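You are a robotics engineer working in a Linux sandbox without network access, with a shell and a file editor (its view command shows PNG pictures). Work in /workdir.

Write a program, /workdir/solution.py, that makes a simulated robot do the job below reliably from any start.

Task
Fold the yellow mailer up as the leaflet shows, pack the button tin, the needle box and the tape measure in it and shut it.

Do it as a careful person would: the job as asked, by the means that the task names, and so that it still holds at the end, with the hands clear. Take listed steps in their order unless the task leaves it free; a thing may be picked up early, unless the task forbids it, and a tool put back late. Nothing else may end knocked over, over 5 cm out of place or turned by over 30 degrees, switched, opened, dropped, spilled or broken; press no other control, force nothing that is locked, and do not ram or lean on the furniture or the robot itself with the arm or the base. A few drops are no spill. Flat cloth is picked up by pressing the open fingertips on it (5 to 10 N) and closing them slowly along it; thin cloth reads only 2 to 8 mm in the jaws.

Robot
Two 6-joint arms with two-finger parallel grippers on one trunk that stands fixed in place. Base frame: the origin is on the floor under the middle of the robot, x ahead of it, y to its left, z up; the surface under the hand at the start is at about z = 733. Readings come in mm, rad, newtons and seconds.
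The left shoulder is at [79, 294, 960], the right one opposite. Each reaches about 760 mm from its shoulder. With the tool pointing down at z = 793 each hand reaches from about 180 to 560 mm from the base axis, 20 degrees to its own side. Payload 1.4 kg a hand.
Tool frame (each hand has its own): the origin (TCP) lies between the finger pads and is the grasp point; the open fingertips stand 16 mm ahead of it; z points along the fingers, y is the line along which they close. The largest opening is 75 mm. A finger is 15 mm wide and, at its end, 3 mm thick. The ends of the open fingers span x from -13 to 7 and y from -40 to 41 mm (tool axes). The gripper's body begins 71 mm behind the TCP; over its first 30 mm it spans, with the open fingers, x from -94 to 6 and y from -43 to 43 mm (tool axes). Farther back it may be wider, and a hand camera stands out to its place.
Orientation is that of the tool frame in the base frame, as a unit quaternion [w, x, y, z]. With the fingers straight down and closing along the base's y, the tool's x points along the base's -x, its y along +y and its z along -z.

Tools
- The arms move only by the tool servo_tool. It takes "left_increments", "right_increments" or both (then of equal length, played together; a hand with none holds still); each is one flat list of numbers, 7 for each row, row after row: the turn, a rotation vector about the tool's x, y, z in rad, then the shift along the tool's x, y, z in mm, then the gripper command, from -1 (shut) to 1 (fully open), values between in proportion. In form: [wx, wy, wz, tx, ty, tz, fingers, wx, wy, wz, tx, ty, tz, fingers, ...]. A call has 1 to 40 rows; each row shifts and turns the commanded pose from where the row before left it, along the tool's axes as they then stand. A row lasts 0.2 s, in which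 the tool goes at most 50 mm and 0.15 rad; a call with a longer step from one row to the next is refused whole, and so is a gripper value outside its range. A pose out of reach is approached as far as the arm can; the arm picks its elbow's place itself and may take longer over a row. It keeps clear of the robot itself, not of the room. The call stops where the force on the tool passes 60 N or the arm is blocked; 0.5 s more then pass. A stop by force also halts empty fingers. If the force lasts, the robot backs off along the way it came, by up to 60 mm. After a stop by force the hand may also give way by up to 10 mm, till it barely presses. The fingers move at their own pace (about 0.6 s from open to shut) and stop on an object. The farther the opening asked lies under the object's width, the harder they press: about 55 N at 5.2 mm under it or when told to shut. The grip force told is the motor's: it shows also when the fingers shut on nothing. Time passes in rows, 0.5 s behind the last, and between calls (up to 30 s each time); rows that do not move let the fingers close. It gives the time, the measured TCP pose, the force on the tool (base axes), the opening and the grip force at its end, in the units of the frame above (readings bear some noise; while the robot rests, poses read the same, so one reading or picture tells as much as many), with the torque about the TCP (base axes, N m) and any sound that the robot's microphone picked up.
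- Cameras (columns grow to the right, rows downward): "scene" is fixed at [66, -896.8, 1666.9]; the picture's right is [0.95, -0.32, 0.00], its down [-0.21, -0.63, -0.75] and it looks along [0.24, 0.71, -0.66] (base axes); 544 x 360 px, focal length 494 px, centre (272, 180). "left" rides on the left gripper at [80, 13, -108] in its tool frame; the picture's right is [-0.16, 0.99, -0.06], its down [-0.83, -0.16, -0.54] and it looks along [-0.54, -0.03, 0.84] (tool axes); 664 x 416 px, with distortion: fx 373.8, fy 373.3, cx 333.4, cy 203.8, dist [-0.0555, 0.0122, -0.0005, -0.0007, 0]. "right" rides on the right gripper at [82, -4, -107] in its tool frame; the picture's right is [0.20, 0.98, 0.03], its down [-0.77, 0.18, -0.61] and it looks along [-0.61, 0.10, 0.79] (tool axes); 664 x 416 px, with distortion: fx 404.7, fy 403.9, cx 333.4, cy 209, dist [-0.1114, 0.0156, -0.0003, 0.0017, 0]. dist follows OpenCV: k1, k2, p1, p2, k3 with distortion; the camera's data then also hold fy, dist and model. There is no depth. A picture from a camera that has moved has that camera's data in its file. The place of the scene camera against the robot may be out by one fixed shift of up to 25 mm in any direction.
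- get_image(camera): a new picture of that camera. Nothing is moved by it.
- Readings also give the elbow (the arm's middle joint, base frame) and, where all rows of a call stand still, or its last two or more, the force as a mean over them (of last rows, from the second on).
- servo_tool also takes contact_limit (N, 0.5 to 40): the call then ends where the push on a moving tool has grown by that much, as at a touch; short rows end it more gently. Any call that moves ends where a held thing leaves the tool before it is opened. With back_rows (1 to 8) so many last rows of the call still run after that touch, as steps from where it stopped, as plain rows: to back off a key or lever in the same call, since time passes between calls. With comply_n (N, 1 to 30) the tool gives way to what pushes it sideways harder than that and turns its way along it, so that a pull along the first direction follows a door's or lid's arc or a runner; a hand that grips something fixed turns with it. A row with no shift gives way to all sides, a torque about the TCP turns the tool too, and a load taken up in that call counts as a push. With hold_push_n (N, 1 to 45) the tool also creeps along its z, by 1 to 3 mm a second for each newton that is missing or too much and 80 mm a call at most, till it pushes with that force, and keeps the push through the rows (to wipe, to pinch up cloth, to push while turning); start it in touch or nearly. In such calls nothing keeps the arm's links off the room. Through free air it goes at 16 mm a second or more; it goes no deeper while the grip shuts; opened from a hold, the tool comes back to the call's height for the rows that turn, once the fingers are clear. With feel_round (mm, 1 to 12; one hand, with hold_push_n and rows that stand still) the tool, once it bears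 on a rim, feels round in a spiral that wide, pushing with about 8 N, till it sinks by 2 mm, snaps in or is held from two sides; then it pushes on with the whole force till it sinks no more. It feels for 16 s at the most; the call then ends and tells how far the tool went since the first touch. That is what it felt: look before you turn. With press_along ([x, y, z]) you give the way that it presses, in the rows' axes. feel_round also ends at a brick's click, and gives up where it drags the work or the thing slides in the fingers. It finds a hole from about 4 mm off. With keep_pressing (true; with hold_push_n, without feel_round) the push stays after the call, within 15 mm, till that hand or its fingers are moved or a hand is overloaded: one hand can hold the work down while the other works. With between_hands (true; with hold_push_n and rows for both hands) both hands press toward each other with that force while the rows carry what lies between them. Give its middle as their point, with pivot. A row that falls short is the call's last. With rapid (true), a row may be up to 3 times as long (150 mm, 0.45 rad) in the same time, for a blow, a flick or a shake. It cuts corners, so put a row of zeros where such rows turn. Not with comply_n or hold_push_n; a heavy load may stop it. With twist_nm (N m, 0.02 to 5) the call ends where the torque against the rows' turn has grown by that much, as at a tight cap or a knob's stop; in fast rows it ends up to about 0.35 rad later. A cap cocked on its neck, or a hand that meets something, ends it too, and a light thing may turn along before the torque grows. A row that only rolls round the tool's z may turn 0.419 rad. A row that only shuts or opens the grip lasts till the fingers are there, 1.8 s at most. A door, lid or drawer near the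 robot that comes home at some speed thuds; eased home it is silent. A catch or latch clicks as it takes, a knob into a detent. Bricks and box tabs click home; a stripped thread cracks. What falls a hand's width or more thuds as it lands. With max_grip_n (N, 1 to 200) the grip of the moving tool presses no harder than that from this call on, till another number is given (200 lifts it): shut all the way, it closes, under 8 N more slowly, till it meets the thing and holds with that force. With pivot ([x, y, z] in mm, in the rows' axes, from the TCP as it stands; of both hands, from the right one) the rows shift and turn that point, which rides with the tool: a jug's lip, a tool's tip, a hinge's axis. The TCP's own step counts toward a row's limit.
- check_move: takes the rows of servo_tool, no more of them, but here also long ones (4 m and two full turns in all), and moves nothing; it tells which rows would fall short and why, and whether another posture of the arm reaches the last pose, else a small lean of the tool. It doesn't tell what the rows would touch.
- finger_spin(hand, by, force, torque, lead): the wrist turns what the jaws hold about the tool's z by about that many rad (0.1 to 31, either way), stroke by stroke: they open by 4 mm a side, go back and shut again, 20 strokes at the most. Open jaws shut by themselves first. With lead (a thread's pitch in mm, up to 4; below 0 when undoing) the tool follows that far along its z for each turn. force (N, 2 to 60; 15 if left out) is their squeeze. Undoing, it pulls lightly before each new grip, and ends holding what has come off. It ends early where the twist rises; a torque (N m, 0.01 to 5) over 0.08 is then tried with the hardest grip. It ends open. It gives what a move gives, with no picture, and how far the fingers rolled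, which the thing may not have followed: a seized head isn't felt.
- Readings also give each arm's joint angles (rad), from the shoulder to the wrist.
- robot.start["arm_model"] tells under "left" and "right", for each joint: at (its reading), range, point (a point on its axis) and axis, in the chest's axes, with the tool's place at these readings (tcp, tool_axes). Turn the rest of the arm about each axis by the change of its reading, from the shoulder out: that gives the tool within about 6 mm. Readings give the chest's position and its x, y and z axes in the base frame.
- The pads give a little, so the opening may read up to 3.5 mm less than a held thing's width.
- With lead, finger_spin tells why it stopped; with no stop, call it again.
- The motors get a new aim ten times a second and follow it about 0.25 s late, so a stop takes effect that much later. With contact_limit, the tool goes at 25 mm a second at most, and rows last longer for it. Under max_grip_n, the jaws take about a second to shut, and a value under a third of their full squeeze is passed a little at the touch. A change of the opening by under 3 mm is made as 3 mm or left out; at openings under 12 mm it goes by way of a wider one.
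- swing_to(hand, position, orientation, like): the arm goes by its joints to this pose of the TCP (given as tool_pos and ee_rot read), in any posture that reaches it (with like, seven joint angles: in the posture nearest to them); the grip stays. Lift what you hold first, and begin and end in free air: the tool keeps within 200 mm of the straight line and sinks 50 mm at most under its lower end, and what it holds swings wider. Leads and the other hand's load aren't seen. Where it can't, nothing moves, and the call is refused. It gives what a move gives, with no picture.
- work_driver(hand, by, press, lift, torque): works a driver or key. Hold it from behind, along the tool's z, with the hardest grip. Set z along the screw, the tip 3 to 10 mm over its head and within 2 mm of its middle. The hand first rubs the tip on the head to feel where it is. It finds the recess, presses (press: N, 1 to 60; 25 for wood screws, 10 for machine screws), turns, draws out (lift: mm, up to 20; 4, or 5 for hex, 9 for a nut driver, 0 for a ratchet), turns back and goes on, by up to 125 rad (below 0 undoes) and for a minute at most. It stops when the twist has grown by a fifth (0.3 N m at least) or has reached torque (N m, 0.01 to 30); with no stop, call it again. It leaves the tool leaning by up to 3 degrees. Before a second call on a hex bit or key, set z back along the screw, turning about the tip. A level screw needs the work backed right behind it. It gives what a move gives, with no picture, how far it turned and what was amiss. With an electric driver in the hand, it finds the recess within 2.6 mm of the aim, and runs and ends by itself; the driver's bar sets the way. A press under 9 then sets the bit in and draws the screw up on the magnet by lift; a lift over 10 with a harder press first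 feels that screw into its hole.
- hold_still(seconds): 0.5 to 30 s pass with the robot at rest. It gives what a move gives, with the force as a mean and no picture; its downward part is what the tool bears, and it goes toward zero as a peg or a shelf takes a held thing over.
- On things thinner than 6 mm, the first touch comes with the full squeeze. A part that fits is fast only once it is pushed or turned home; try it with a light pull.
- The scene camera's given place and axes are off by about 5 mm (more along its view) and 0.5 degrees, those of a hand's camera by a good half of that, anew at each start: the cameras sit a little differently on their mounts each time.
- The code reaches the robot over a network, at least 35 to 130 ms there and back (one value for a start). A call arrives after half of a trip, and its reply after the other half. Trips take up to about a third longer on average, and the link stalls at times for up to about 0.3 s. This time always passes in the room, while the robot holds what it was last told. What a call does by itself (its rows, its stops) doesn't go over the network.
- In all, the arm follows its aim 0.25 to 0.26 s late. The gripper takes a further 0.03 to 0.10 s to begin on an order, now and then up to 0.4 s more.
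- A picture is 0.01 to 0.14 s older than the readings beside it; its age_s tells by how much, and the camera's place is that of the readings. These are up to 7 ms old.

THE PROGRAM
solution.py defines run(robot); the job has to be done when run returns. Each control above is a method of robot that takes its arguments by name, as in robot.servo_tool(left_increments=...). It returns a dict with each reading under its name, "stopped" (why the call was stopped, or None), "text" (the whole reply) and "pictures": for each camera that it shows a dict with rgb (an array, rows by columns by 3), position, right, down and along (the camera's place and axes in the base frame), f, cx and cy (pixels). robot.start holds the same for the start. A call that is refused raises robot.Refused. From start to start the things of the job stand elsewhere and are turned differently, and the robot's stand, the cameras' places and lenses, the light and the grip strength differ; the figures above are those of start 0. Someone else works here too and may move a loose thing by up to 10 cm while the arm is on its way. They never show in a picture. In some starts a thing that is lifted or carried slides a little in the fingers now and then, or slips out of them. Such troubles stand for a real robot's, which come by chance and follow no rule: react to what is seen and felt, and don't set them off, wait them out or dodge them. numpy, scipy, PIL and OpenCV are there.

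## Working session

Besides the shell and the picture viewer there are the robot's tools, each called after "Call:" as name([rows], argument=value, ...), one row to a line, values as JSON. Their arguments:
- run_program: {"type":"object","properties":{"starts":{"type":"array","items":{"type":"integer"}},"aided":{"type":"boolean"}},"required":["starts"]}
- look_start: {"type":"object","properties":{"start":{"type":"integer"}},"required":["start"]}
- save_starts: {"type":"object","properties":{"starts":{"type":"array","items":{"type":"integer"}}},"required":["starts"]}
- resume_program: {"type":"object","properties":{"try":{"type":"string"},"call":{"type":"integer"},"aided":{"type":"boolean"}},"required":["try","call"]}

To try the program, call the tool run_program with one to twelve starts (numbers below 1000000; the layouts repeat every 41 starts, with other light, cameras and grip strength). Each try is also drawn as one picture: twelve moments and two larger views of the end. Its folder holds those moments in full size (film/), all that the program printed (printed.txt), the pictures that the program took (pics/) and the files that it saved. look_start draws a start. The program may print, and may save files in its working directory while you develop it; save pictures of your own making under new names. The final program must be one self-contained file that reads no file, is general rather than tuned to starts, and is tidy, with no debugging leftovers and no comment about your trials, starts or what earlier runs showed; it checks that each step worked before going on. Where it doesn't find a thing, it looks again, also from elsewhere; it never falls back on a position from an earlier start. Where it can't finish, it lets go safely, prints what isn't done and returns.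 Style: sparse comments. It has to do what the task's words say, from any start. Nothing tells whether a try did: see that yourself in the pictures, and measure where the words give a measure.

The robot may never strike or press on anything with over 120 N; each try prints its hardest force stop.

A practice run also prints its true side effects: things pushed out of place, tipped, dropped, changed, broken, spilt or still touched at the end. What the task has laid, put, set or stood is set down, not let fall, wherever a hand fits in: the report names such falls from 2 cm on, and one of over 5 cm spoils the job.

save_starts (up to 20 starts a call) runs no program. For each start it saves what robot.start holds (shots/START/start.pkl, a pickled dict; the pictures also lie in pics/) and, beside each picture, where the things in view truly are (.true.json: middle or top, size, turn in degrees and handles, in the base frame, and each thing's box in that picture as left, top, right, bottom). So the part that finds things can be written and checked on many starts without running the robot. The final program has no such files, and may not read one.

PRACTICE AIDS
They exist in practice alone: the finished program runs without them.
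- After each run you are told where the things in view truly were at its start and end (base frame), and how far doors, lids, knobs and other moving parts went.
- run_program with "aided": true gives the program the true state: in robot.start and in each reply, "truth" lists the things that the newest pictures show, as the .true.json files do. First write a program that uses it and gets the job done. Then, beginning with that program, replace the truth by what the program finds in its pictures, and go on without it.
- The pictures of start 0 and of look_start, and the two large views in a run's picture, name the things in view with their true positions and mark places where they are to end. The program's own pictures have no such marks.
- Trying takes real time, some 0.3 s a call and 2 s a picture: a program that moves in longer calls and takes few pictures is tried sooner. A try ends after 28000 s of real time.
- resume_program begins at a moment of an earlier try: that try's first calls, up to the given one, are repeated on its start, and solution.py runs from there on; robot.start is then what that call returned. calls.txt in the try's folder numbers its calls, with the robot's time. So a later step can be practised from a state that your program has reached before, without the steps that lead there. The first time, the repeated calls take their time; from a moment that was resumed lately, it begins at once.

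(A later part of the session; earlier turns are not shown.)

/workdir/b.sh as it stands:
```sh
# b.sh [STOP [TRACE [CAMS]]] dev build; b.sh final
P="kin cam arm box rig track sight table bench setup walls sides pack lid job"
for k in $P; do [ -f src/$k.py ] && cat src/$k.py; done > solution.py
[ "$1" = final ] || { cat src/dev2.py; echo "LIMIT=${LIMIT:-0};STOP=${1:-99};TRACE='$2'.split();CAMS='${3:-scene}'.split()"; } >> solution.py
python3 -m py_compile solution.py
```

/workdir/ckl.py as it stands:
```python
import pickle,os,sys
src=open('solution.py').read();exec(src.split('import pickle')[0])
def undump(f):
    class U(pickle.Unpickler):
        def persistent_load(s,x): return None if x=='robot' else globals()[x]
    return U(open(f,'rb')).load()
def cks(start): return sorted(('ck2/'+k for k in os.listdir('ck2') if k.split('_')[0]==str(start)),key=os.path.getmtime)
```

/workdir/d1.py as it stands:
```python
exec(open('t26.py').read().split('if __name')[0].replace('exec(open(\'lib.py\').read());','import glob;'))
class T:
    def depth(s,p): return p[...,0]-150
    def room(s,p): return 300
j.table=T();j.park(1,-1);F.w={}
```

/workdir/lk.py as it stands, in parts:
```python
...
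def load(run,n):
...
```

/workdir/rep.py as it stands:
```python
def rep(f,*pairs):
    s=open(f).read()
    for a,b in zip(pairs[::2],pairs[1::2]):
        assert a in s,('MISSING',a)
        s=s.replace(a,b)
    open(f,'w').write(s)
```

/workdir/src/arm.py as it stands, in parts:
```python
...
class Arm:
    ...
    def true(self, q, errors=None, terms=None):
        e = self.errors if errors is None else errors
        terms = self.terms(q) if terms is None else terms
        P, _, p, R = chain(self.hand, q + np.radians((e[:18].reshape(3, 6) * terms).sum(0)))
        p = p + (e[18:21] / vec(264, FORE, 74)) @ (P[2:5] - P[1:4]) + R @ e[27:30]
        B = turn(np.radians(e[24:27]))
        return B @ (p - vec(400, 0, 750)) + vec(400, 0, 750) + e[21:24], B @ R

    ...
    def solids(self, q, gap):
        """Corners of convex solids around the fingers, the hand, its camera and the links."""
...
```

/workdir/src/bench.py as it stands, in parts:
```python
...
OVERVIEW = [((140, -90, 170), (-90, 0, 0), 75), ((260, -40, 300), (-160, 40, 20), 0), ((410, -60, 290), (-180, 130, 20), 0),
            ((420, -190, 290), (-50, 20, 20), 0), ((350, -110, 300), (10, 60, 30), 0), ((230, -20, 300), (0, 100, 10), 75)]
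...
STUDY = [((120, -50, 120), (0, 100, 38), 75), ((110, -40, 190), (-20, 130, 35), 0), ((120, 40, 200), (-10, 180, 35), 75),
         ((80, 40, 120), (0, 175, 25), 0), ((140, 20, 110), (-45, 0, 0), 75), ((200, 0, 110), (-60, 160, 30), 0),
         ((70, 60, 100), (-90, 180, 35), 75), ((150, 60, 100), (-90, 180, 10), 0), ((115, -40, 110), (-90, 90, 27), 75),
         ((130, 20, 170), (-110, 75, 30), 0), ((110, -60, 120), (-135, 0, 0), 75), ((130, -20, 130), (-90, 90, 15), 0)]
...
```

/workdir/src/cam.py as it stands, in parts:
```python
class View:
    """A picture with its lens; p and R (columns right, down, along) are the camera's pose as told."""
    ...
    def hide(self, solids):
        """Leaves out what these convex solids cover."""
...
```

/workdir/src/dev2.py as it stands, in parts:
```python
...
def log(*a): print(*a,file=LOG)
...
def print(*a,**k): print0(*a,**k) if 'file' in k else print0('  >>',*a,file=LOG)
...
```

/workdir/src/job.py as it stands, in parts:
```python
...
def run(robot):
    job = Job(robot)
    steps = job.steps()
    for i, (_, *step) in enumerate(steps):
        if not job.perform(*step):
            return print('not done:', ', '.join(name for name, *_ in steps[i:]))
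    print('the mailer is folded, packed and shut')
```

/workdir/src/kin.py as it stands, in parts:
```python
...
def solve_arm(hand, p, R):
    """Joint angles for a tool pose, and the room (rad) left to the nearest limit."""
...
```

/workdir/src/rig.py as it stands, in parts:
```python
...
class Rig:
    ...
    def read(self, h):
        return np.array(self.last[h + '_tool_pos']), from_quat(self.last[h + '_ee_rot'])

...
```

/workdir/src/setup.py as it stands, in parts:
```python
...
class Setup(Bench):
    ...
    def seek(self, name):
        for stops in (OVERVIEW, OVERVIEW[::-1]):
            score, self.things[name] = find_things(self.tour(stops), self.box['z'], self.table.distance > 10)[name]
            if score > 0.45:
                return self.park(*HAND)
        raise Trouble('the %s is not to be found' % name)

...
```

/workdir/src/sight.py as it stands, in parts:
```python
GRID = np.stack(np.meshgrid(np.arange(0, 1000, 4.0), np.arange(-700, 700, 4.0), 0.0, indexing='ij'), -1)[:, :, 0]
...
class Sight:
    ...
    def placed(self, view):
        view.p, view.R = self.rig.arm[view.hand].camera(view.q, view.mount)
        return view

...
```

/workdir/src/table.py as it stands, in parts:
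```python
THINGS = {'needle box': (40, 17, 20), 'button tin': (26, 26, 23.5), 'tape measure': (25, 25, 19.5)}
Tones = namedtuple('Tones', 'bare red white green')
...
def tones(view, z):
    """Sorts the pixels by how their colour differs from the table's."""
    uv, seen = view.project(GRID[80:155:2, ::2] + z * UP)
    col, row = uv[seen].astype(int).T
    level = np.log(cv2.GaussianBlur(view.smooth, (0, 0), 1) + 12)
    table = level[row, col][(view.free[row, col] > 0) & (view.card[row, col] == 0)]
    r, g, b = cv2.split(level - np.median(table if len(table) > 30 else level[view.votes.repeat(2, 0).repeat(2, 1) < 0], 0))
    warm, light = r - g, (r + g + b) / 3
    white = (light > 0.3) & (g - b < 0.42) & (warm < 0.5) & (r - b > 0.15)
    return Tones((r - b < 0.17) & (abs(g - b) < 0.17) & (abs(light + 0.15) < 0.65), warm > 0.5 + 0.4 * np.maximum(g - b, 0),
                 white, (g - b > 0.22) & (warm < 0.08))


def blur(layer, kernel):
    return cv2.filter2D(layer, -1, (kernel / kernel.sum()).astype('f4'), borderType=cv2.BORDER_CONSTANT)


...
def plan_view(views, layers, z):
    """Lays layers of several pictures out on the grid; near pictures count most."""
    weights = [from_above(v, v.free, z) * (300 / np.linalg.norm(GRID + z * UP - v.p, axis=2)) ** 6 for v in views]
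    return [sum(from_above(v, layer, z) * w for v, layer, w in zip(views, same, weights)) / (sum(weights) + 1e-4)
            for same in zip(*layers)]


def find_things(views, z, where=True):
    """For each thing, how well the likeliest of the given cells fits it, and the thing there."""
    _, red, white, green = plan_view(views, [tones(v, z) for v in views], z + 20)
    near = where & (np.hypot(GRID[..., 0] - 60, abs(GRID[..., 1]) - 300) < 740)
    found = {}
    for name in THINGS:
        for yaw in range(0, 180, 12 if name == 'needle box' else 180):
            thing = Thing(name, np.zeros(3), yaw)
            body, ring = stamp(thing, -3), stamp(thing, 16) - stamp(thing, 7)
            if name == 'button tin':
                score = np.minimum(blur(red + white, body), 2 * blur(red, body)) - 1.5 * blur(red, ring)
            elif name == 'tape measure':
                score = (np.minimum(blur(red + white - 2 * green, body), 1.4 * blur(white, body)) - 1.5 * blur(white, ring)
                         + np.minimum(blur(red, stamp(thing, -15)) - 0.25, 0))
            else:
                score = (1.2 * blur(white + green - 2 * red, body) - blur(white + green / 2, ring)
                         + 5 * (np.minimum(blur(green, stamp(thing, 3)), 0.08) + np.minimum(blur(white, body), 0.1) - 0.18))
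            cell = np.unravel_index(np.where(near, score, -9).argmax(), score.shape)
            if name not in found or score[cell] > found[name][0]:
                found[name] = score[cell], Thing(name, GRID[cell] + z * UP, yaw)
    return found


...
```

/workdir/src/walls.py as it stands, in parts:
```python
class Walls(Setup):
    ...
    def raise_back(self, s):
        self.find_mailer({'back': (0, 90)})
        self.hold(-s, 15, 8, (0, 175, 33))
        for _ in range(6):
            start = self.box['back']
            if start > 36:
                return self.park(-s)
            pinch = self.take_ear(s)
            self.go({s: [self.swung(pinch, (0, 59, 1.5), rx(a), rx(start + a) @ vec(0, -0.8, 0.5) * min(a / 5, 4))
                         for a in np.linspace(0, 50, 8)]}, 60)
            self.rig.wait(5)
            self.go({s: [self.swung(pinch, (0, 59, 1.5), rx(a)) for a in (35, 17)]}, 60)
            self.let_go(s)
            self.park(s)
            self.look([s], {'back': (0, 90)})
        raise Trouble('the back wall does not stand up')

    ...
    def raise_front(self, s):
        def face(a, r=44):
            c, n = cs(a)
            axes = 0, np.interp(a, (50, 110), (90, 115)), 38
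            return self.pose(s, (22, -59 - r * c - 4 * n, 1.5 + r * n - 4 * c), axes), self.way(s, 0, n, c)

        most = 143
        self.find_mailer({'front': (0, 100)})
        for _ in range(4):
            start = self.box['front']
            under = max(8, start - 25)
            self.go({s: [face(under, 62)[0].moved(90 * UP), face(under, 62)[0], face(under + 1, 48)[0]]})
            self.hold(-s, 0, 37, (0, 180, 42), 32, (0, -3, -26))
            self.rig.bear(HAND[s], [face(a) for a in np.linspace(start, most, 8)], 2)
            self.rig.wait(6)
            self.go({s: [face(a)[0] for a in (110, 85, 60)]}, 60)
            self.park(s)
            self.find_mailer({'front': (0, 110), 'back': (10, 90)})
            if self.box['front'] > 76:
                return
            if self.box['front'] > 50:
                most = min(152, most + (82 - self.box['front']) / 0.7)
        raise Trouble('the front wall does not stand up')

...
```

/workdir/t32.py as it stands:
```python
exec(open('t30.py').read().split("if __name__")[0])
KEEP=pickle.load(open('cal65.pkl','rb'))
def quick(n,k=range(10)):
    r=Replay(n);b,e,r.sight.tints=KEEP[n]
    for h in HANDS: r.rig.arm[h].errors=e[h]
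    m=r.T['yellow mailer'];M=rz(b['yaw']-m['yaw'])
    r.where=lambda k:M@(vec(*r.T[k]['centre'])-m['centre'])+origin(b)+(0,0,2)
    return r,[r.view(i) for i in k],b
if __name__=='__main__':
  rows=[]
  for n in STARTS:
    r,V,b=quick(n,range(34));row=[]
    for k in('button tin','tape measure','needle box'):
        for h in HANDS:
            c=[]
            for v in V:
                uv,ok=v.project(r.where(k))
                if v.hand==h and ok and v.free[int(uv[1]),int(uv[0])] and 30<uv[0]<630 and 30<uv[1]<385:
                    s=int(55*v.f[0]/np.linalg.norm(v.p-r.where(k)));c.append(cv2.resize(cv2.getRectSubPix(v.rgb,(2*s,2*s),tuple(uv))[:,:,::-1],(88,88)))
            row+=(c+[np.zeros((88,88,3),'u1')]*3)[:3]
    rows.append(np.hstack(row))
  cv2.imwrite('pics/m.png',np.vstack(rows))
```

```bash
cd /workdir && grep -l find_things t*.py; cat lib.py | head -30; sed -n 1,60p src/cam.py; du -sh runs; df -h . | tail -1; for d in runs/*; do if grep -q '^CK 0' $d/log.txt 2>/dev/null; then echo -n "$(basename $d):$(ls $d/pics 2>/dev/null| wc -l) "; fi; done
```

```text
t35.py
t52.py
import pickle,sys,time,glob
exec(''.join(open(f'src/{k}.py').read() for k in 'kin cam arm box track'.split()))
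np.set_printoptions(precision=2,suppress=True,linewidth=200)
NAME={k:'yellow mailer '+{'front':'front wall','back':'back wall','tuck':'tuck flap'}.get(k,k.replace('outer','outer wall').replace('inner','inner wall').replace('top','wall top').replace('wing','lid wing')) for k in CREASES}
def draw(v,st,tag=''):
    im=v.rgb[:,:,::-1].copy();im[v.free<1]=im[v.free<1]//2+(60,0,0)
    _,_,uv,n,e=shown_edges(v,frames(st))
    for p,q,k in zip(uv,n,e): cv2.line(im,tuple((p*16).astype(int)),tuple(((p+4*q)*16).astype(int)),((0,0,255),(0,255,0),(255,255,0))[k],1,cv2.LINE_AA,4)
    cv2.putText(im,str(tag),(3,16),0,.6,(255,255,255),2);return im
def sheet(ims,c=3,sc=1):
    ims=[cv2.resize(i,(int(664*sc),int(416*sc)),interpolation=cv2.INTER_AREA) for i in ims];ims+=[ims[0]*0]*(-len(ims)%c)
    cv2.imwrite('pics/m.png',np.vstack([np.hstack(ims[i:i+c]) for i in range(0,len(ims),c)]))


class View:
    """A picture with its lens; p and R (columns right, down, along) are the camera's pose as told."""

    def __init__(self, pic, tint=(0.5, 1.0)):
        self.rgb = np.ascontiguousarray(pic['rgb'], np.uint8)
        self.h, self.w = self.rgb.shape[:2]
        self.f = vec(pic['f'], pic.get('fy', pic['f']))
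        self.c = vec(pic['cx'] - 0.5, pic['cy'] - 0.5)
        self.dist = np.array(pic.get('dist', [0] * 5), float)
        self.p = np.array(pic['position'], float)
        self.R = Rot.from_matrix(np.array([pic['right'], pic['down'], pic['along']]).T).as_matrix()
        self.smooth = cv2.GaussianBlur(self.rgb.astype('f4'), (0, 0), 0.7)
        r, g, b = cv2.split(cv2.GaussianBlur(self.smooth, (0, 0), 0.8))
        self.card = ((b < (tint[0] + 0.2) * g - 8) & (g < 1.25 * tint[1] * r) & (g > 0.5 * tint[1] * r)).astype('f4')
        self.warm = np.maximum(self.card, (b < (0.55 + 0.45 * tint[0] * tint[1]) * r - 4) & (g < 1.3 * tint[1] * r))
        self.free = np.ones((self.h, self.w), 'f4')
        self.hide([])

    def hide(self, solids):
        """Leaves out what these convex solids cover."""
        for corners in solids:
            X = (corners - self.p) @ self.R
            X = X[X[:, 2] > 20]
            if len(X) > 2:
                hull = cv2.convexHull(self.pixels(X)[0].astype('i4'))
                cv2.fillPoly(self.free, [hull], 0)
                cv2.polylines(self.free, [hull], True, 0, 12)
        other = (self.smooth.max(2) > 45) & (self.warm == 0)
        self.votes = cv2.resize((self.card - other) * self.free, None, fx=0.5, fy=0.5)

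    def nudged(self, d):
        """The same picture from a camera shifted (mm) and turned (deg) in its own axes."""
        other = copy.copy(self)
        other.p, other.R = self.p + self.R @ d[:3], self.R @ turn(np.radians(d[3:]))
        return other

    def project(self, X):
        return self.pixels((X - self.p) @ self.R)

    def pixels(self, X):
        """Pixels of points in the camera's axes, and whether they lie in the picture."""
        z = np.maximum(X[..., 2], 1.0)
        x, y = X[..., 0] / z, X[..., 1] / z
        k1, k2, p1, p2, k3 = self.dist
        r2 = np.minimum(x * x + y * y, 2.0)
        k = 1 + r2 * (k1 + r2 * (k2 + r2 * k3))
        uv = np.stack([x * k + 2 * p1 * x * y + p2 * (r2 + 2 * x * x),
                       y * k + p1 * (r2 + 2 * y * y) + 2 * p2 * x * y], -1) * self.f + self.c
        seen = (X[..., 2] > 20) & (r2 < 2) & (uv > 2).all(-1) & (uv < vec(self.w, self.h) - 3).all(-1)
        return uv, seen

    def rays(self, uv):
        K = np.array([[self.f[0], 0, self.c[0]], [0, self.f[1], self.c[1]], [0, 0, 1]])
        stop = (cv2.TERM_CRITERIA_COUNT, 20, 0)
        xy = cv2.undistortPointsIter(np.asarray(uv, float).reshape(-1, 1, 2), K, self.dist, None, None, stop)
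        return np.c_[xy[:, 0], np.ones(len(xy))]
3.9G	runs
/dev/vda        252G  5.6G   76G   7% /
067_start7:150 068_start34:126 068_start39:76 068_start7:150 094_start0:244 094_start1:152 094_start2:332 094_start3:178 100_start0:290 100_start1:292 100_start2:428 100_start3:274 100_start39:264 100_start4:276 100_start8:86 100_start9:272 107_start0:356 107_start1:322 107_start2:306 107_start3:288 107_start39:290 107_start4:302 107_start8:288 107_start9:366 
```

```bash
cd /workdir && cat t35.py t52.py | cut -c1-260; ls runs | tr '\n' ' ' | cut -c1-3000 | sed 's/_start/:/g'; ls runs/107_start1/pics | head -8; cat runs/107_start1/pics/002_right.json 2>/dev/null | head -c 600; ls *.pkl
```

```text
exec(open('t32.py').read().split("if __name__=='__main__':\n  rows")[0]+open('src/table.py').read())
ims=[]
for n in STARTS:
    r,V,b=quick(n,range(10));t=time.time();F=find_things(V,b['z']);o='%d %.1fs'%(n,time.time()-t)
    for k,(s,th) in F.items():
        W=sorted([v for v in V if v.project(th.p)[1]],key=lambda v:np.linalg.norm(v.p-th.p))[:2]
        t2,share=fit_thing(W,[~tones(v,b['z']).bare&(v.card==0) for v in W],th)
        o+=' | %s %.2f %s -> %s %.2f %d/%d'%(k[:4],s,(th.p-r.where(k))[:2].round(),(t2.p-r.where(k))[:2].round(),share,2*t2.scale*t2.half[0],r.T[k]['size'][0])+('' if th.round else ' %d'%((t2.yaw-r.T[k]['yaw']+90)%180-90))
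    t=time.time();T=Table(V,b,[f[1] for f in F.values()]);print(o,'%.1fs'%(time.time()-t))
    im=cv2.cvtColor(np.clip(T.distance*3,0,200).astype('u1'),8);im[T.depth(GRID)<0]//=2;im[footprint(b)>0]=(0,200,200);ims.append(im[::-1,::-1].copy())
cv2.imwrite('pics/m.png',np.vstack([np.hstack(ims[:4]),np.hstack(ims[4:])]))
from lk import *
for f in sorted(glob.glob('runs/08[01]*/look*.pkl')):
    n=int(f[-8:-4]);d=load(f[5:8],n);b=d['after'];L=lambda p:(p-origin(b))@rz(b['yaw'])
    inside=(abs(L(GRID))[...,:2]<(80,48)).all(2);r=find_things(d['views'],b['z']+3,inside)
    print(f[5:8],n,len(d['views']),[(k[:3],round(float(s),2),L(t.p)[:2].round().tolist()) for k,(s,t) in r.items()])
004:0 005:5 006:13 006:37 006:38 007:13 008:13 009:38 010:38 011:38 012:38 013:13 014:13 015:13 016:13 017:13 018:13 019:13 020:13 021:13 022:13 023:13 024:13 025:38 026:37 026:38 027:38 028:13 028:38 029:37 030:37 031:37 032:37 033:37 034:37 035:37 036:37 037:37 038:37 039:37 040:37 041:37 042:37 043:37 044:37 045:37 046:37 047:37 048:37 049:37 050:37 051:37 052:37 053:37 054:37 055:37 056:37 057:37 058:37 059:37 060:37 061:37 062:37 063:37 064:37 065:0 065:15 065:17 065:3 065:34 065:5 065:6 065:7 066:0 066:7 067:7 068:34 068:39 068:7 069:34 070:34 071:34 072:7 073:7 074:7 075:7 076:7 077:7 078:7 079:7 080:7 081:7 082:7 083:7 084:7 085:7 086:7 087:7 088:7 089:7 090:7 091:7 092:7 093:7 094:0 094:1 094:2 094:3 095:0 096:2 097:2 098:0 099:2 100:0 100:1 100:2 100:3 100:39 100:4 100:8 100:9 101:0 102:0 103:0 104:0 105:0 106:2 107:0 107:1 107:2 107:3 107:39 107:4 107:8 107:9 108:8 
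000_left.json
000_left.png
000_right.json
000_right.png
000_scene.json
000_scene.png
003_right.json
003_right.png
cal.pkl
cal65.pkl
devcal.pkl
keep.pkl
log.pkl
stiff.pkl
```

```bash
cd /workdir && cat > sv.py <<'E'
# survey views of a run, placed by the newest calibration of that start
from ckl import *
import json,glob
np.set_printoptions(precision=2,suppress=True,linewidth=200)
def survey(run):
    start=int(run.split('start')[1]);j,_,d=undump(cks(start)[-1]);mounts={f[0]:f[2] for f in j.sight.fixes};V=[]
    for f in sorted(glob.glob(run+'/pics/*.png'),key=lambda f:int(f.split('/')[-1].split('_')[0]))[3:27]:
        h=f[:-4].split('_')[-1];pic=json.load(open(f[:-3]+'json'));pic['rgb']=cv2.imread(f)[:,:,::-1]
        v=View(pic);v.hand,v.mount=h,mounts[h];R=v.R@v.mount[1].T;v.q=solve_arm(h,v.p-R@v.mount[0],R)[0]
        gap=(OVERVIEW+STUDY[::2])[len(V)//2][2]
        j.sight.placed(v).hide(j.rig.arm[h].solids(v.q,gap)[:3]);V.append(v)
    for a,b in zip(V[::2],V[1::2]):
        for v,o in((a,b),(b,a)): v.hide(j.rig.arm[o.hand].solids(o.q,40))
    T={}
    for f in glob.glob('shots/%d/pics/*.true.json'%(start%41)): T.update({t['name']:t for t in json.load(open(f))['things']})
    return j,V,{k:np.array(T[k]['centre'])+d['off']*(1,1,0) for k in THINGS if k in T}
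RUNS={int(r.split('start')[1]):r for r in sorted(glob.glob('runs/*')) if os.path.exists(r+'/log.txt') and 'CK 0 ' in open(r+'/log.txt').read()}
E
cat runs/107_start1/pics/003_right.json | head -c 500; python3 - <<'E'
from sv import *
ims=[]
for s,r in RUNS.items():
    try: j,V,T=survey(r)
    except Exception as e: print(s,repr(e));continue
    z=j.box['z'];rgb=plan_view(V,[cv2.split(v.smooth) for v in V],z+20)
    im=np.dstack(rgb[::-1]).astype('u1')[20:230][::-1,::-1].copy();cv2.putText(im,str(s),(3,16),0,.6,(255,255,255),2);ims.append(im)
    F=find_things(V,z);print(s,*['| %s %.2f %s'%(k[:4],sc,(t.p-T[k])[:2].round() if k in T else '?') for k,(sc,t) in F.items()])
ims+=[ims[0]*0]*(-len(ims)%3);cv2.imwrite('pics/m.png',np.vstack([np.hstack(ims[i:i+3]) for i in range(0,len(ims),3)]))
E
```

```text
{"position": [230.2, -144.6, 1022.8], "right": [-0.1642, 0.9863, -0.0123], "down": [0.7979, 0.1401, 0.5862], "along": [0.5799, 0.0863, -0.8101], "f": 355.9, "cx": 338.8, "cy": 210.9, "fy": 356.3, "dist": [-0.0506, 0.0182, 0.0002, 0.0001, 0], "model": "radial", "age_s": 0.032}7 | need 1.08 [-11.  -3.] | butt 0.73 [2. 6.] | tape 0.97 [-8. -6.]
34 | need 0.88 [-1. -3.] | butt 0.93 [-5. -2.] | tape 0.99 [-4.  6.]
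39 | need 0.69 [-10. -25.] | butt 0.89 [-9.  3.] | tape 0.83 [11.  0.]
0 | need 0.83 [0. 2.] | butt 0.95 [-2. -2.] | tape 0.95 [-6.  3.]
1 | need 1.04 [-9. -1.] | butt 0.77 [-179.  329.] | tape 0.94 [2. 9.]
2 | need 0.92 [-2. -7.] | butt 0.82 [-7.  3.] | tape 0.90 [ 3. -5.]
3 | need 1.02 [-9.  1.] | butt 0.92 [-1.  4.] | tape 0.95 [-7. -5.]
4 | need 1.06 [-4. -1.] | butt 0.91 [-5. -6.] | tape 0.97 [-3.  6.]
8 | need 1.09 [1. 1.] | butt 0.74 [ 2. -0.] | tape 0.94 [-12.   1.]
9 | need 0.97 [ 7. -0.] | butt 0.76 [ 4. -2.] | tape 0.97 [-13.   1.]
```

View /workdir/pics/m.png

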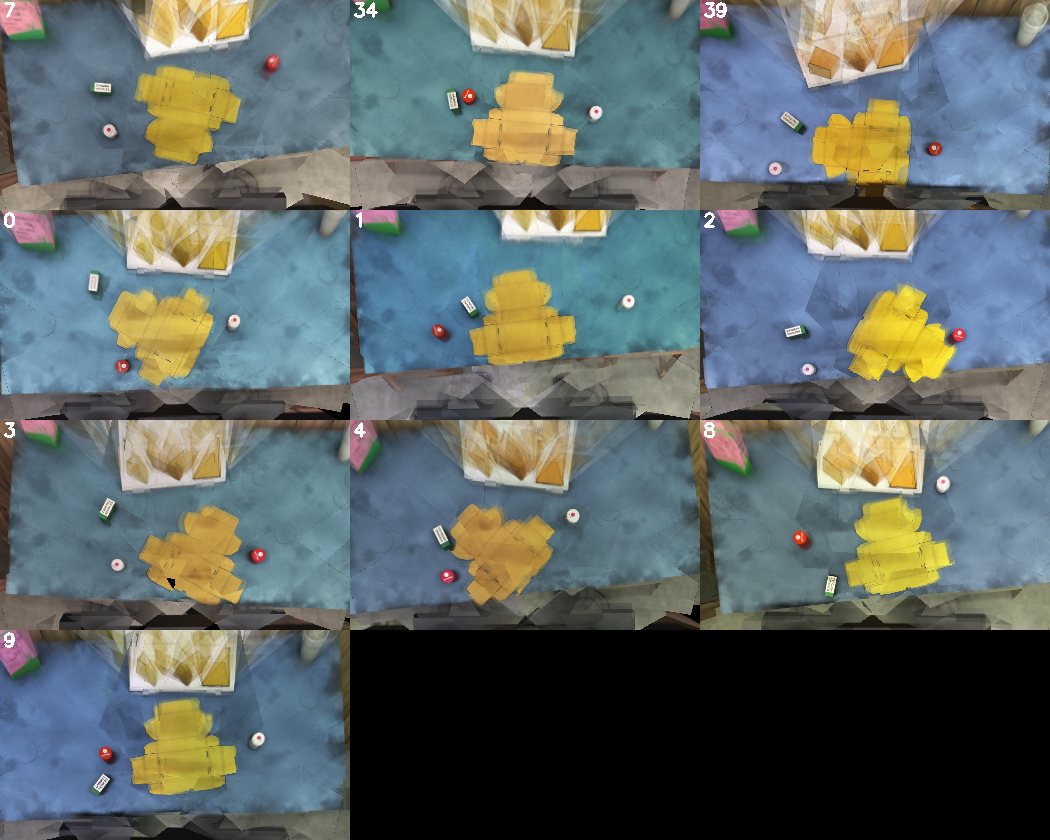

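```bash
cd /workdir && cat > t60.py <<'E'
from sv import *
for s,r in RUNS.items():
    if sys.argv[1:] and str(s) not in sys.argv: continue
    j,V,T=survey(r);z=j.box['z'];o=[]
    for k in T:
        near=np.linalg.norm((GRID-T[k])[...,:2],axis=2)<40
        (a,t),(b,u)=find_things(V,z,near)[k],find_things(V,z,~near)[k]
        o.append('| %s %.2f %-10s false %.2f %-12s'%(k[:4],a,(t.p-T[k])[:2].round().astype(int),b,u.p[:2].astype(int)))
    print('%3d'%s,*o)
E
python3 t60.py; python3 - <<'E'
from rep import rep
rep('src/table.py',"""    _, red, white, green = plan_view(views, [tones(v, z) for v in views], z + 20)
    near = where & (np.hypot(GRID[..., 0] - 60, abs(GRID[..., 1]) - 300) < 740)
""","""    bare, red, white, green, card, seen = plan_view(views, [(*tones(v, z), v.card, v.free) for v in views], z + 20)
    on_table = blur(bare + card - 0.55 * seen, np.ones((33, 33))) > 0
    near = where & on_table & (np.hypot(GRID[..., 0] - 60, abs(GRID[..., 1]) - 300) < 740)
""")
E
sh b.sh; python3 t60.py
```

```text
  7 | need 1.08 [-11  -3]  false 0.57 [548 264]    | butt 0.73 [2 6]      false 0.27 [388 248]    | tape 0.97 [-8 -6]    false 0.43 [572 288]   
 34 | need 0.88 [-1 -3]    false 0.62 [484 276]    | butt 0.93 [-5 -2]    false 0.42 [284 672]    | tape 0.99 [-4  6]    false 0.28 [516 288]   
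 39 | need 0.69 [-10 -25]  false 0.64 [408 300]    | butt 0.89 [-9  3]    false 0.21 [228 396]    | tape 0.83 [11  0]    false 0.35 [596 248]   
  0 | need 0.83 [0 2]      false 0.56 [596 316]    | butt 0.95 [-2 -2]    false 0.28 [ 472 -224]  | tape 0.95 [-6  3]    false 0.33 [628 324]   
  1 | need 1.04 [-9 -1]    false 0.61 [500 200]    | butt 0.74 [-7  1]    false 0.77 [260 672]    | tape 0.94 [2 9]      false 0.39 [ 120 -588] 
  2 | need 0.92 [-2 -7]    false 0.63 [420 280]    | butt 0.82 [-7  3]    false 0.22 [ 392 -312]  | tape 0.90 [ 3 -5]    false 0.28 [436 324]   
  3 | need 1.02 [-9  1]    false 0.72 [524 276]    | butt 0.92 [-1  4]    false 0.22 [332 240]    | tape 0.95 [-7 -5]    false 0.37 [572 272]   
  4 | need 1.06 [-4 -1]    false 0.77 [420 312]    | butt 0.91 [-5 -6]    false 0.28 [ 532 -180]  | tape 0.97 [-3  6]    false 0.34 [460 340]   
  8 | need 1.09 [1 1]      false 0.50 [668 188]    | butt 0.74 [2 0]      false 0.22 [760 536]    | tape 0.94 [-12   1]  false 0.40 [260 176]   
  9 | need 0.97 [7 0]      false 0.47 [696 136]    | butt 0.76 [ 4 -2]    false 0.26 [ 472 -340]  | tape 0.97 [-13   1]  false 0.30 [308 296]   
  7 | need 1.08 [-11  -3]  false 0.57 [548 264]    | butt 0.73 [2 6]      false 0.27 [388 248]    | tape 0.97 [-8 -6]    false 0.43 [572 288]   
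 34 | need 0.88 [-1 -3]    false 0.62 [484 276]    | butt 0.93 [-5 -2]    false 0.29 [ 476 -272]  | tape 0.99 [-4  6]    false 0.28 [516 288]   
 39 | need 0.69 [-10 -25]  false 0.64 [408 300]    | butt 0.89 [-9  3]    false 0.21 [228 396]    | tape 0.83 [11  0]    false 0.35 [596 248]   
  0 | need 0.83 [0 2]      false 0.56 [596 316]    | butt 0.95 [-2 -2]    false 0.28 [ 472 -224]  | tape 0.95 [-6  3]    false 0.33 [628 324]   
  1 | need 1.04 [-9 -1]    false 0.61 [500 200]    | butt 0.74 [-7  1]    false 0.41 [484 680]    | tape 0.94 [2 9]      false 0.38 [540 224]   
  2 | need 0.92 [-2 -7]    false 0.63 [420 280]    | butt 0.82 [-7  3]    false 0.22 [ 392 -312]  | tape 0.90 [ 3 -5]    false 0.28 [436 324]   
  3 | need 1.02 [-9  1]    false 0.72 [524 276]    | butt 0.92 [-1  4]    false 0.22 [332 240]    | tape 0.95 [-7 -5]    false 0.37 [572 272]   
  4 | need 1.06 [-4 -1]    false 0.77 [420 312]    | butt 0.91 [-5 -6]    false 0.28 [ 532 -180]  | tape 0.97 [-3  6]    false 0.34 [460 340]   
  8 | need 1.09 [1 1]      false 0.50 [668 188]    | butt 0.74 [2 0]      false 0.19 [ 676 -260]  | tape 0.94 [-12   1]  false 0.40 [260 176]   
  9 | need 0.97 [7 0]      false 0.46 [324 268]    | butt 0.76 [ 4 -2]    false 0.26 [ 472 -340]  | tape 0.97 [-13   1]  false 0.30 [308 296]   
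```

```bash
cd /workdir && python3 - <<'E'
from rep import rep
rep('src/table.py',"""    return Tones((r - b < 0.17) & (abs(g - b) < 0.17) & (abs(light + 0.15) < 0.65), warm > 0.5 + 0.4 * np.maximum(g - b, 0),
                 white, (g - b > 0.22) & (warm < 0.08))""","""    red = (warm > 0.5 + 0.4 * np.maximum(g - b, 0)) & (level[..., 0] - level[..., 1] > 0.4)
    bare = (r - b < 0.17) & (abs(g - b) < 0.17) & (abs(light + 0.15) < 0.65)
    return Tones(bare, red, white, (g - b > 0.22) & (warm < 0.08))""")
rep('src/walls.py',"most = 143","most = 154","""            if self.box['front'] > 76:
                return
            if self.box['front'] > 50:
                most = min(152, most + (82 - self.box['front']) / 0.7)""","""            # A wall that leans out lifts its ears, and the side walls then don't close over them.
            if self.box['front'] > 85.5 - n:
                return
            if self.box['front'] > 50:
                most = min(163, most + (89 - self.box['front']) / 0.6)""","""        for _ in range(4):
            start = self.box['front']""","""        for n in range(4):
            start = self.box['front']""")
rep('src/setup.py',"""        for _ in range(6):
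            thing = self.things[name]""","""        for n in range(7):
            if n == 4:
                self.seek(name)
            thing = self.things[name]""")
E
sh b.sh; python3 t60.py; cat clear.py; python3 dry.py 397 | tail -20
```

```text
  7 | need 1.08 [-11  -3]  false 0.57 [548 264]    | butt 0.73 [2 6]      false 0.27 [388 248]    | tape 0.97 [-8 -6]    false 0.43 [572 288]   
 34 | need 0.88 [-1 -3]    false 0.62 [484 276]    | butt 0.89 [-5 -2]    false 0.20 [ 480 -272]  | tape 0.95 [-4  6]    false 0.28 [516 288]   
 39 | need 0.69 [-10 -25]  false 0.64 [408 300]    | butt 0.89 [-9  3]    false 0.20 [232 404]    | tape 0.82 [11  0]    false 0.35 [596 248]   
  0 | need 0.83 [0 2]      false 0.56 [596 316]    | butt 0.90 [-2 -2]    false 0.20 [ 472 -224]  | tape 0.91 [-6  3]    false 0.33 [628 324]   
  1 | need 1.04 [-9 -1]    false 0.61 [500 200]    | butt 0.68 [-7  1]    false 0.33 [408 316]    | tape 0.85 [2 9]      false 0.38 [540 224]   
  2 | need 0.92 [-2 -7]    false 0.63 [420 280]    | butt 0.81 [-11   7]  false 0.22 [ 392 -312]  | tape 0.90 [ 3 -5]    false 0.28 [436 324]   
  3 | need 1.02 [-9  1]    false 0.72 [524 276]    | butt 0.90 [-1  4]    false 0.19 [332 240]    | tape 0.93 [-7 -5]    false 0.37 [572 272]   
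  4 | need 1.06 [-4 -1]    false 0.77 [420 312]    | butt 0.90 [-5 -6]    false 0.25 [ 536 -176]  | tape 0.97 [-3  6]    false 0.34 [460 340]   
  8 | need 1.09 [1 1]      false 0.50 [668 188]    | butt 0.74 [2 0]      false 0.16 [ 676 -260]  | tape 0.91 [-12   1]  false 0.40 [260 176]   
  9 | need 0.97 [7 0]      false 0.46 [324 268]    | butt 0.76 [ 4 -2]    false 0.19 [ 472 -340]  | tape 0.94 [-13   1]  false 0.30 [308 296]   
exec(open('reach.py').read()+open('src/box.py').read())
from scipy.spatial import cKDTree
np.set_printoptions(precision=1,suppress=True,linewidth=200)
PTS={}
for k,(_,_,_,o) in PANELS.items():
    c=o[:,:2].astype('f4');g=[(x,y,0) for x in np.arange(c[:,0].min(),c[:,0].max(),4) for y in np.arange(c[:,1].min(),c[:,1].max(),4) if cv2.pointPolygonTest(c,(float(x),float(y)),False)>0]
    g+=[a+(b-a)*t for a,b in zip(o,np.roll(o,1,0)) for t in np.linspace(0,1,int(np.linalg.norm(a-b)/2)+2)]
    PTS[k]=np.array(g)
def bx(X,lo,hi):
    d=np.maximum(vec(*lo)-X,X-vec(*hi));return np.linalg.norm(np.maximum(d,0),axis=1)+np.minimum(d.max(1),0)
def sdf(X,gap):
    x,y,z=X.T;y=abs(y)-gap/2
    t=np.interp(-z,[-16,5,50,71],[2.5,7,25,25]);xb=np.interp(-z,[-16,32,48],[-6,-50,-92])
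    d=np.stack([z-16,-71-z,x-6,(xb-x)*.72,-y,(y-t)*.95],1)
    f=np.linalg.norm(np.maximum(d,0),axis=1)+np.minimum(d.max(1),0)
    return dict(fin=f,body=bx(X,(-94,-43,-101),(6,43,-71)),wrist=bx(X,(-76,-32,-200),(-12,32,-100)),cam=bx(X,(0,-15,-135),(101,15,-107)))
def clear(p,st,ang,gap=0,skip=(),lim=8,pad=(0,0,0)):
    R=stance(*st) if isinstance(st,tuple) else st;t=vec(*p)-R[:,1]*np.sign(R[:,1]@vec(*pad))*gap/2-R@TIP;o={}
    for k,(A,b) in fold(ang).items():
        X=(PTS[k]@A.T+b-t)@R
        if k in skip: X=X[X[:,2]<0]
        if len(X):
          for n,d in sdf(X,gap).items():
            if d.min()-1.5<lim:o[k+'/'+n]=round(d.min()-1.5)
    M=rz(-90);c=cloud('right',vec(400,0,735)+M@t,M@R,gap);c=c[((c-vec(400,0,735)-M@t)@M@R)[:,2]<-10]
    if c[:,2].min()-735<lim:o['table']=round(c[:,2].min()-735)
    return o
def cs(a): return np.cos(np.radians(a)),np.sin(np.radians(a))
def chk(p,st,ang,gap=0,skip=(),X=(335,370,400,440),cy=0,pad=(0,0,0)):
    R=stance(*st) if isinstance(st,tuple) else st
    print(np.round(p).astype(int),st if isinstance(st,tuple) else '',*[room(vec(*p)-R[:,1]*np.sign(R[:,1]@vec(*pad))*gap/2,st,cx,cy,gap) for cx in X],clear(p,st,ang,gap,skip,pad=pad))
def body(p,st,F,cx,cy=0):
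    M=rz(-90);R=M@stance(*st);t=vec(cx,cy,735)+M@vec(*p)-R@TIP
    q,r=solve_arm('right',t,R);P,A,p_,R_=chain('right',q);w=np.cross(A,p_+R_@TIP-P)@(M@vec(*F))/STIFFNESS
    t,R=chain('right',q+w)[2:];c=cloud('right',t,R,0)
    return '%4d/%-3d'%(np.hypot(np.maximum(c[:,0]-135,0),np.maximum(abs(c[:,2]-835)-50,0)).min(),np.degrees(min(r,solve_arm('right',t,R)[1])))
def cmd(s,p,st,F,gap=0,cx=437,cy=0):
    h='right' if s>0 else 'left';m=vec(s,1,1);M=rz(-90);R=M@(m[:,None]*(stance(*st) if isinstance(st,tuple) else st)*vec(1,s,1));t=vec(cx,cy,735)+M@(m*p)-R@TIP
    q,r=solve_arm(h,t,R);P,A,p_,R_=chain(h,q);w=np.cross(A,p_+R_@TIP-P)@(M@(m*F))/STIFFNESS
    t2,R2=chain(h,q+w)[2:];c=cloud(h,t2,R2,gap)
    return c,cloud(h,t,R,gap),(c-t2)@R2,min(r,solve_arm(h,t2,R2)[1]),np.hypot(np.maximum(c[:,0]-135,0),np.maximum(abs(c[:,2]-835)-50,0)).min()
def pair(a,b,**k):
    A,B=cmd(-1,*a,**k),cmd(1,*b,**k);d,i=cKDTree(A[0]).query(B[0]);j=d.argmin()
    print(a,b[1],'cc %d'%d[j],A[2][i[j]].round(),B[2][j].round(),'aa %d'%cKDTree(A[1]).query(B[1])[0].min(),'room %d %d body %d %d'%(np.degrees(A[3]),np.degrees(B[3]),A[4],B[4]))
def motor_sdf(h,q,X):
    P,A,p,R=chain(h,q);z=A[4]*SIDE[h];d=(X-P[4])@z;r=np.linalg.norm(X-P[4]-np.outer(d,z),axis=1)
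    e=np.c_[r-31,d-86,-45-d];return np.minimum(np.linalg.norm(np.maximum(e,0),axis=1)+np.minimum(e.max(1),0),np.linalg.norm(X-P[3],axis=1)-42)
def cardpts(ang,only=None): return np.concatenate([PTS[k]@A.T+b for k,(A,b) in fold(ang).items() if only is None or k in only])
def motor(p,st,X,cx=405,cy=0):
    M=rz(-90);R=M@(stance(*st) if isinstance(st,tuple) else st);o=vec(cx,cy,735)
    return motor_sdf('right',solve_arm('right',o+M@vec(*p)-R@TIP,R)[0],X@M.T+o).min()-1.5
def hand(p,st,X,gap):
    R=stance(*st) if isinstance(st,tuple) else st;return min(d.min() for d in sdf((X-vec(*p)+R@TIP)@R,gap).values())-1.5
TRAY={'front':90,'back':90,**{h+k:90 for h in('left','right') for k in(' outer',' top',' inner',' back ear',' front ear')}}
def loaded(p,R,F,cx,cy=0,yaw=0):
    M=rz(-90+yaw);R=M@R;t=vec(cx,cy,735)+M@vec(*p)-R@TIP
    q,r=solve_arm('right',t,R);P,A,p_,R_=chain('right',q);w=np.cross(A,p_+R_@TIP-P)@(M@vec(*F))/STIFFNESS
    m=np.minimum(np.minimum(q,q+w)-LOW,HIGH-np.maximum(q,q+w));return '%3d:%d'%(np.degrees(min(m.min(),r)),m.argmin())
def spot(panel,p,lid=0,tuck=0,wing=0):
    R,t=fold({'back':90,'lid':lid,'tuck':tuck,'right wing':wing})[panel];return R@p+t,R
<crease_back_ear> <crease_back_ear> <raise_back> <start_front> <raise_front> look_round {'cc': 34}; look_round {'cc': 29}; look_round {'cc': 29}; look_round {'cc': 29}; Traceback (most recent call last):
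  File "/workdir/dry.py", line 51, in <module>
    exec(sys.argv[2] if len(sys.argv)>2 else open('drysteps.py').read());F.tell('end');print()
    ~~~~^^^^^^^^^^^^^^^^^^^^^^^^^^^^^^^^^^^^^^^^^^^^^^^^^^^^^^^^^^^^^^^^
  File "<string>", line 7, in <module>
  File "<string>", line 1434, in raise_front
Trouble: the front wall does not stand up
```

```bash
cd /workdir && cat drysteps.py; sed -n 1,51p dry.py | cut -c1-220
```

```text
exec(open('d1.py').read());j.table.front=float(sys.argv[1])-110
RES={'fold_side':lambda h:{h+' outer':max(50,j.box[h+' outer']),h+' top':max(20,j.box[h+' top'])},'crease_back_ear':lambda h:{h+' back ear':86},'raise_back':lambda h:{'back':j.box['back']+17},'start_front':lambda h:{'front':20},'raise_front':lambda h:{'front':j.box['front']+50 if j.box['front']<50 else 82},'sweep_front_ear':lambda h:{h+' front ear':min(85,j.box[h+' front ear']+70)}}
w0=j.rig.wait;j.rig.wait=lambda t:j.box.update(RES.get(step.__name__,lambda h:{})(HAND[args[0]]))
j.look=lambda *a,**k:F.w and F.tell(sys._getframe(1).f_code.co_name);g0=j.grip;j.grip=lambda *a,**k:g0(*a,**k)+6
l0=j.lock_side;j.lock_side=lambda s:(l0(s),j.box.update({HAND[s]+k:min(90,j.box[HAND[s]+k]+50) for k in(' outer',' top',' inner')}))
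for _,step,*args in j.steps()[3:12]:
    print('<%s>'%step.__name__,end=' ');step(*args);F.w and F.tell('')
# dry.py [start]: runs solution.py on an ideal robot, reports reach and clearances
import sys,pickle,numpy as np,runpy
from scipy.spatial import cKDTree
from scipy.spatial.transform import Rotation as Rot
S={};exec(open('solution.py').read().split('import pickle')[0],S);chain,solve=S['chain'],S['solve_arm']
def cloud(h,p,R,gap):
    L=[]
    for z in np.arange(16,-60,-5.):
        t=np.interp(-z,[-16,5,50],[2.5,7,25]);xb=np.interp(-z,[-16,32,48],[-6,-50,-92])
        for x in np.linspace(xb,6,6):
            for s in(1,-1): L+=[(x,s*gap/2,z),(x,s*(gap/2+t),z)]
    L+=[(x,y,z) for x in np.linspace(-94,6,8) for y in np.linspace(-43,43,7) for z in(-71,-86)]
    L+=[(-44+32*np.cos(a),32*np.sin(a),z) for a in np.arange(0,6.28,.4) for z in range(-100,-200,-12)]
    L+=[(88+x,y,-120+z) for x in(-13,13) for y in(-13,13) for z in(-13,13)]+[(x,0,-130) for x in range(0,80,10)]
    P=chain(h,solve(h,p,R)[0])[0];u=np.random.RandomState(0).randn(60,3);u*=38/np.linalg.norm(u,axis=1)[:,None]
    z=chain(h,solve(h,p,R)[0])[1][4]*(1 if h=='left' else -1);v=u-np.outer(u@z,z);v*=31/np.linalg.norm(v,axis=1)[:,None]
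    return np.r_[np.array(L)@R.T+p,P[3]+u,(P[3]+P[4])/2+u,P[4]+86*z+v[:30],P[4]+60*z+v[30:],[P[4]+86*z]]
class Fake:
    class Refused(Exception): pass
    def __init__(s,n):
        s.start=pickle.load(open(f'shots/{n}/start.pkl','rb'));s.r=dict(s.start,text='t:',stopped=None);s.w={};s.C={};s.todo={'left':[],'right':[]}
        for h in s.todo: s.C[h]=[cloud(h,np.array(s.r[h+'_tool_pos']),S['from_quat'](s.r[h+'_ee_rot']),75)]*2
    def servo_tool(s,**k):
        def low(n,v,lim):
            if v<lim: s.w[n]=round(float(min(v,s.w.get(n,1e9))),2 if lim<1 else None)
        rows={h:np.reshape(k[h+'_increments'],(-1,7)) for h in('left','right') if h+'_increments' in k}
        for i in range(len(next(iter(rows.values())))):
            for h in rows:
                r=rows[h][i];low('step',50-np.linalg.norm(r[3:6]),0);low('turn',.15-np.linalg.norm(r[:3]),0);gap=(r[6]+1)*37.5
                (p,R),qa=s.todo[h].pop(0);a,A=chain(h,qa)[2:]
                b,B=chain(h,qa+(solve(h,p,R)[0]-qa)*S['FLEX']/(1+S['FLEX']))[2:];q=Rot.from_matrix(B).as_quat()
                s.r.update({h+'_tool_pos':list(b),h+'_ee_rot':[q[3],*q[:3]],h+'_opening':gap})
                low(h[0]+'room',solve(h,p,R)[1],.08);s.C[h]=c,_=cloud(h,p,R,gap),cloud(h,a,A,gap)
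                low(h[0]+'body',np.hypot(np.maximum(c[:,0]-135,0),np.maximum(abs(c[:,2]-835)-50,0)).min(),18)
            D=lambda a,b:cKDTree(a).query(b)[0].min()
            low('cc',D(s.C['left'][0],s.C['right'][0]),35)
            for h in rows: low('ca',D(s.C[h][0],s.C['left' if h=='right' else 'right'][1]),15)
        return dict(s.r)
    def tell(s,tag):
        print(tag,s.w or '',end='; ');s.w={}
    def hold_still(s,**k): return dict(s.r)
    def get_image(s,camera): return dict(s.r,truth=[])
F=Fake(37);Rig=S['Rig'];cmd=Rig.command;row=Rig.row;QS={'left':[],'right':[]}
def command(g,h,pose):
    o=cmd(g,h,pose);QS[h].append((o.p,o.R,g.q[h]));return o
def row2(g,h,pose):
    r=row(g,h,pose);F.todo[h].append((g.sent[h],min(QS[h][-200:],key=lambda k:np.linalg.norm(k[0]-pose.p)+100*np.linalg.norm(k[1]-pose.R))[2]));return r
Rig.row,Rig.command=row2,command
j=S['Job'](F);j.box.update(z=735,x=float(sys.argv[1]));globals().update({k:v for k,v in S.items() if k not in globals()})
j.views=lambda *s:(F.w and F.tell(sys._getframe(1).f_code.co_name)) or []
exec(sys.argv[2] if len(sys.argv)>2 else open('drysteps.py').read());F.tell('end');print()
```

```bash
cd /workdir && sed -i "s/else 82}/else 88}/" drysteps.py && python3 dry.py 397 | tail -3 | cut -c1-900; cat lk.py; sed -n '/^def likeness/,/^def refine/p' src/track.py
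```

```text
<crease_back_ear> <crease_back_ear> <raise_back> <start_front> <raise_front> look_round {'cc': 34}; look_round {'cc': 29}; <sweep_front_ear> <sweep_front_ear> <fold_side> <fold_side> end ; 
# lk.py RUN n... : redo looks offline, draw -> pics/m.png
import pickle,sys,glob,os,time
exec(open('solution.py').read().split('import pickle')[0]);exec(open('lib.py').read().split('\n',2)[2])
SHORT=lambda k:''.join({'left':'L','right':'R','front':'f','back':'b','ear':'E','outer':'o','inner':'i','top':'t','wing':'W'}.get(w,w) for w in k.split())
def load(run,n):
    run=sorted(glob.glob(f'runs/{run}*'))[0];d=pickle.load(open(f'{run}/look{int(n):04d}.pkl','rb'))
    calls=[int(l.split()[0]) for l in open(run+'/calls.txt') if 'get_image' in l];pics=sorted(glob.glob(run+'/pics/*.png'),key=lambda f:int(f.split('/')[-1].split('_')[0]))
    of=dict(zip(calls[::-1],pics[::-1]));views=[]
    for i,v in enumerate(d['views']):
        f=of[v.get('n',int(n)-len(d['views'])+1+i)];assert v['hand'] in f
        w=View(dict(rgb=cv2.imread(f)[:,:,::-1],f=v['f'][0],fy=v['f'][1],cx=v['c'][0]+.5,cy=v['c'][1]+.5,dist=v['dist'],position=v['p'],right=v['R'][:,0],down=v['R'][:,1],along=v['R'][:,2]),np.median(d['tints'][v['hand']],0))
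        w.free=np.unpackbits(v['free']).reshape(w.free.shape).astype('f4');w.hide([]);w.hand=v['hand'];views.append(w)
    d['views']=views;T=d['T'];m=T.get('yellow mailer')
    d['true']={**d['after'],**{k:T[NAME[k]]['now'] for k in CREASES if NAME[k] in T}}
    if m: d['true'].update(zip(PLACE,vec(*m['centre'][:2],m['yaw'])+d['off']))
    return d
def redo(d,ranges=None):
    j=Job.__new__(Job);j.box=dict(d['before']);j.views=lambda *s:d['views']
    return j.look([],d['ranges'] if ranges is None else ranges)
def diff(a,b,lim=2): return ' '.join('%s=%.0f(%.0f)'%(SHORT(k),a[k],b[k]) for k in a if abs(a[k]-b[k])>=lim)
if __name__=='__main__':
    ims=[]
    for n in sys.argv[2:]:
        d=load(sys.argv[1],n)
        try: fit=redo(d);print(n,fit.met,round(fit.share,2),'before',diff(d['before'],d['true']),'| after',diff(fit.state,d['true']));ims+=[draw(v,fit.state,n) for v in fit.views]
        except Trouble as e: print(n,e,diff(d['before'],d['true']));ims+=[draw(v,d['true'],n) for v in d['views']]
    sheet(ims,2,1 if len(ims)<=4 else .75)
def likeness(views, state, slack):
    """Grows with the card that the model covers and with its edges that are met within slack pixels."""
    panels, total = frames(state), 0.0
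    for view in views:
        total += view.votes[silhouette(view, panels)].sum() / 15
        if slack:
            _, _, uv, normal, kind = shown_edges(view, panels)
            if len(uv):
                strength, steps = edge_strength(view, uv, normal, kind, slack)
                met = (np.minimum(strength / 0.12, 1) * (1 - 0.5 * (steps / slack) ** 2)).max(1)
                total += (met - 0.35 * view.free[uv[:, 1].astype(int), uv[:, 0].astype(int)]).sum()
    return total


def climb(score, x, steps):
    """Hill climbing along each axis, with ever shorter steps."""
    x, best = np.array(x, float), score(x)
    for step in steps:
        for _ in range(12):
            trials = [x + sign * step * axis for axis in np.eye(len(x)) for sign in (1, -1)]
            values = [score(trial) for trial in trials]
            if max(values) <= best:
                break
            x, best = trials[np.argmax(values)], max(values)
    return x


def search(views, state, ranges):
    """Tries the named creases through their ranges, all together and then one by one."""
    trials = [{**state, **{name: low + t * (high - low) for name, (low, high) in ranges.items()}}
              for t in np.linspace(0, 1, 25 * (len(ranges) > 1))]
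    state = max([dict(state)] + trials, key=lambda trial: likeness(views, trial, 5))
    for _ in range(min(len(ranges), 2)):
        for name, (low, high) in ranges.items():
            state[name] = max(np.arange(low, high + 0.1, 2.5), key=lambda a: likeness(views, {**state, name: a}, 5))
    return state


def refine(views, state, spread, wobble=(0.7, 0.25), radii=(10, 7, 5, 3, 2.5, 2.5)):
```

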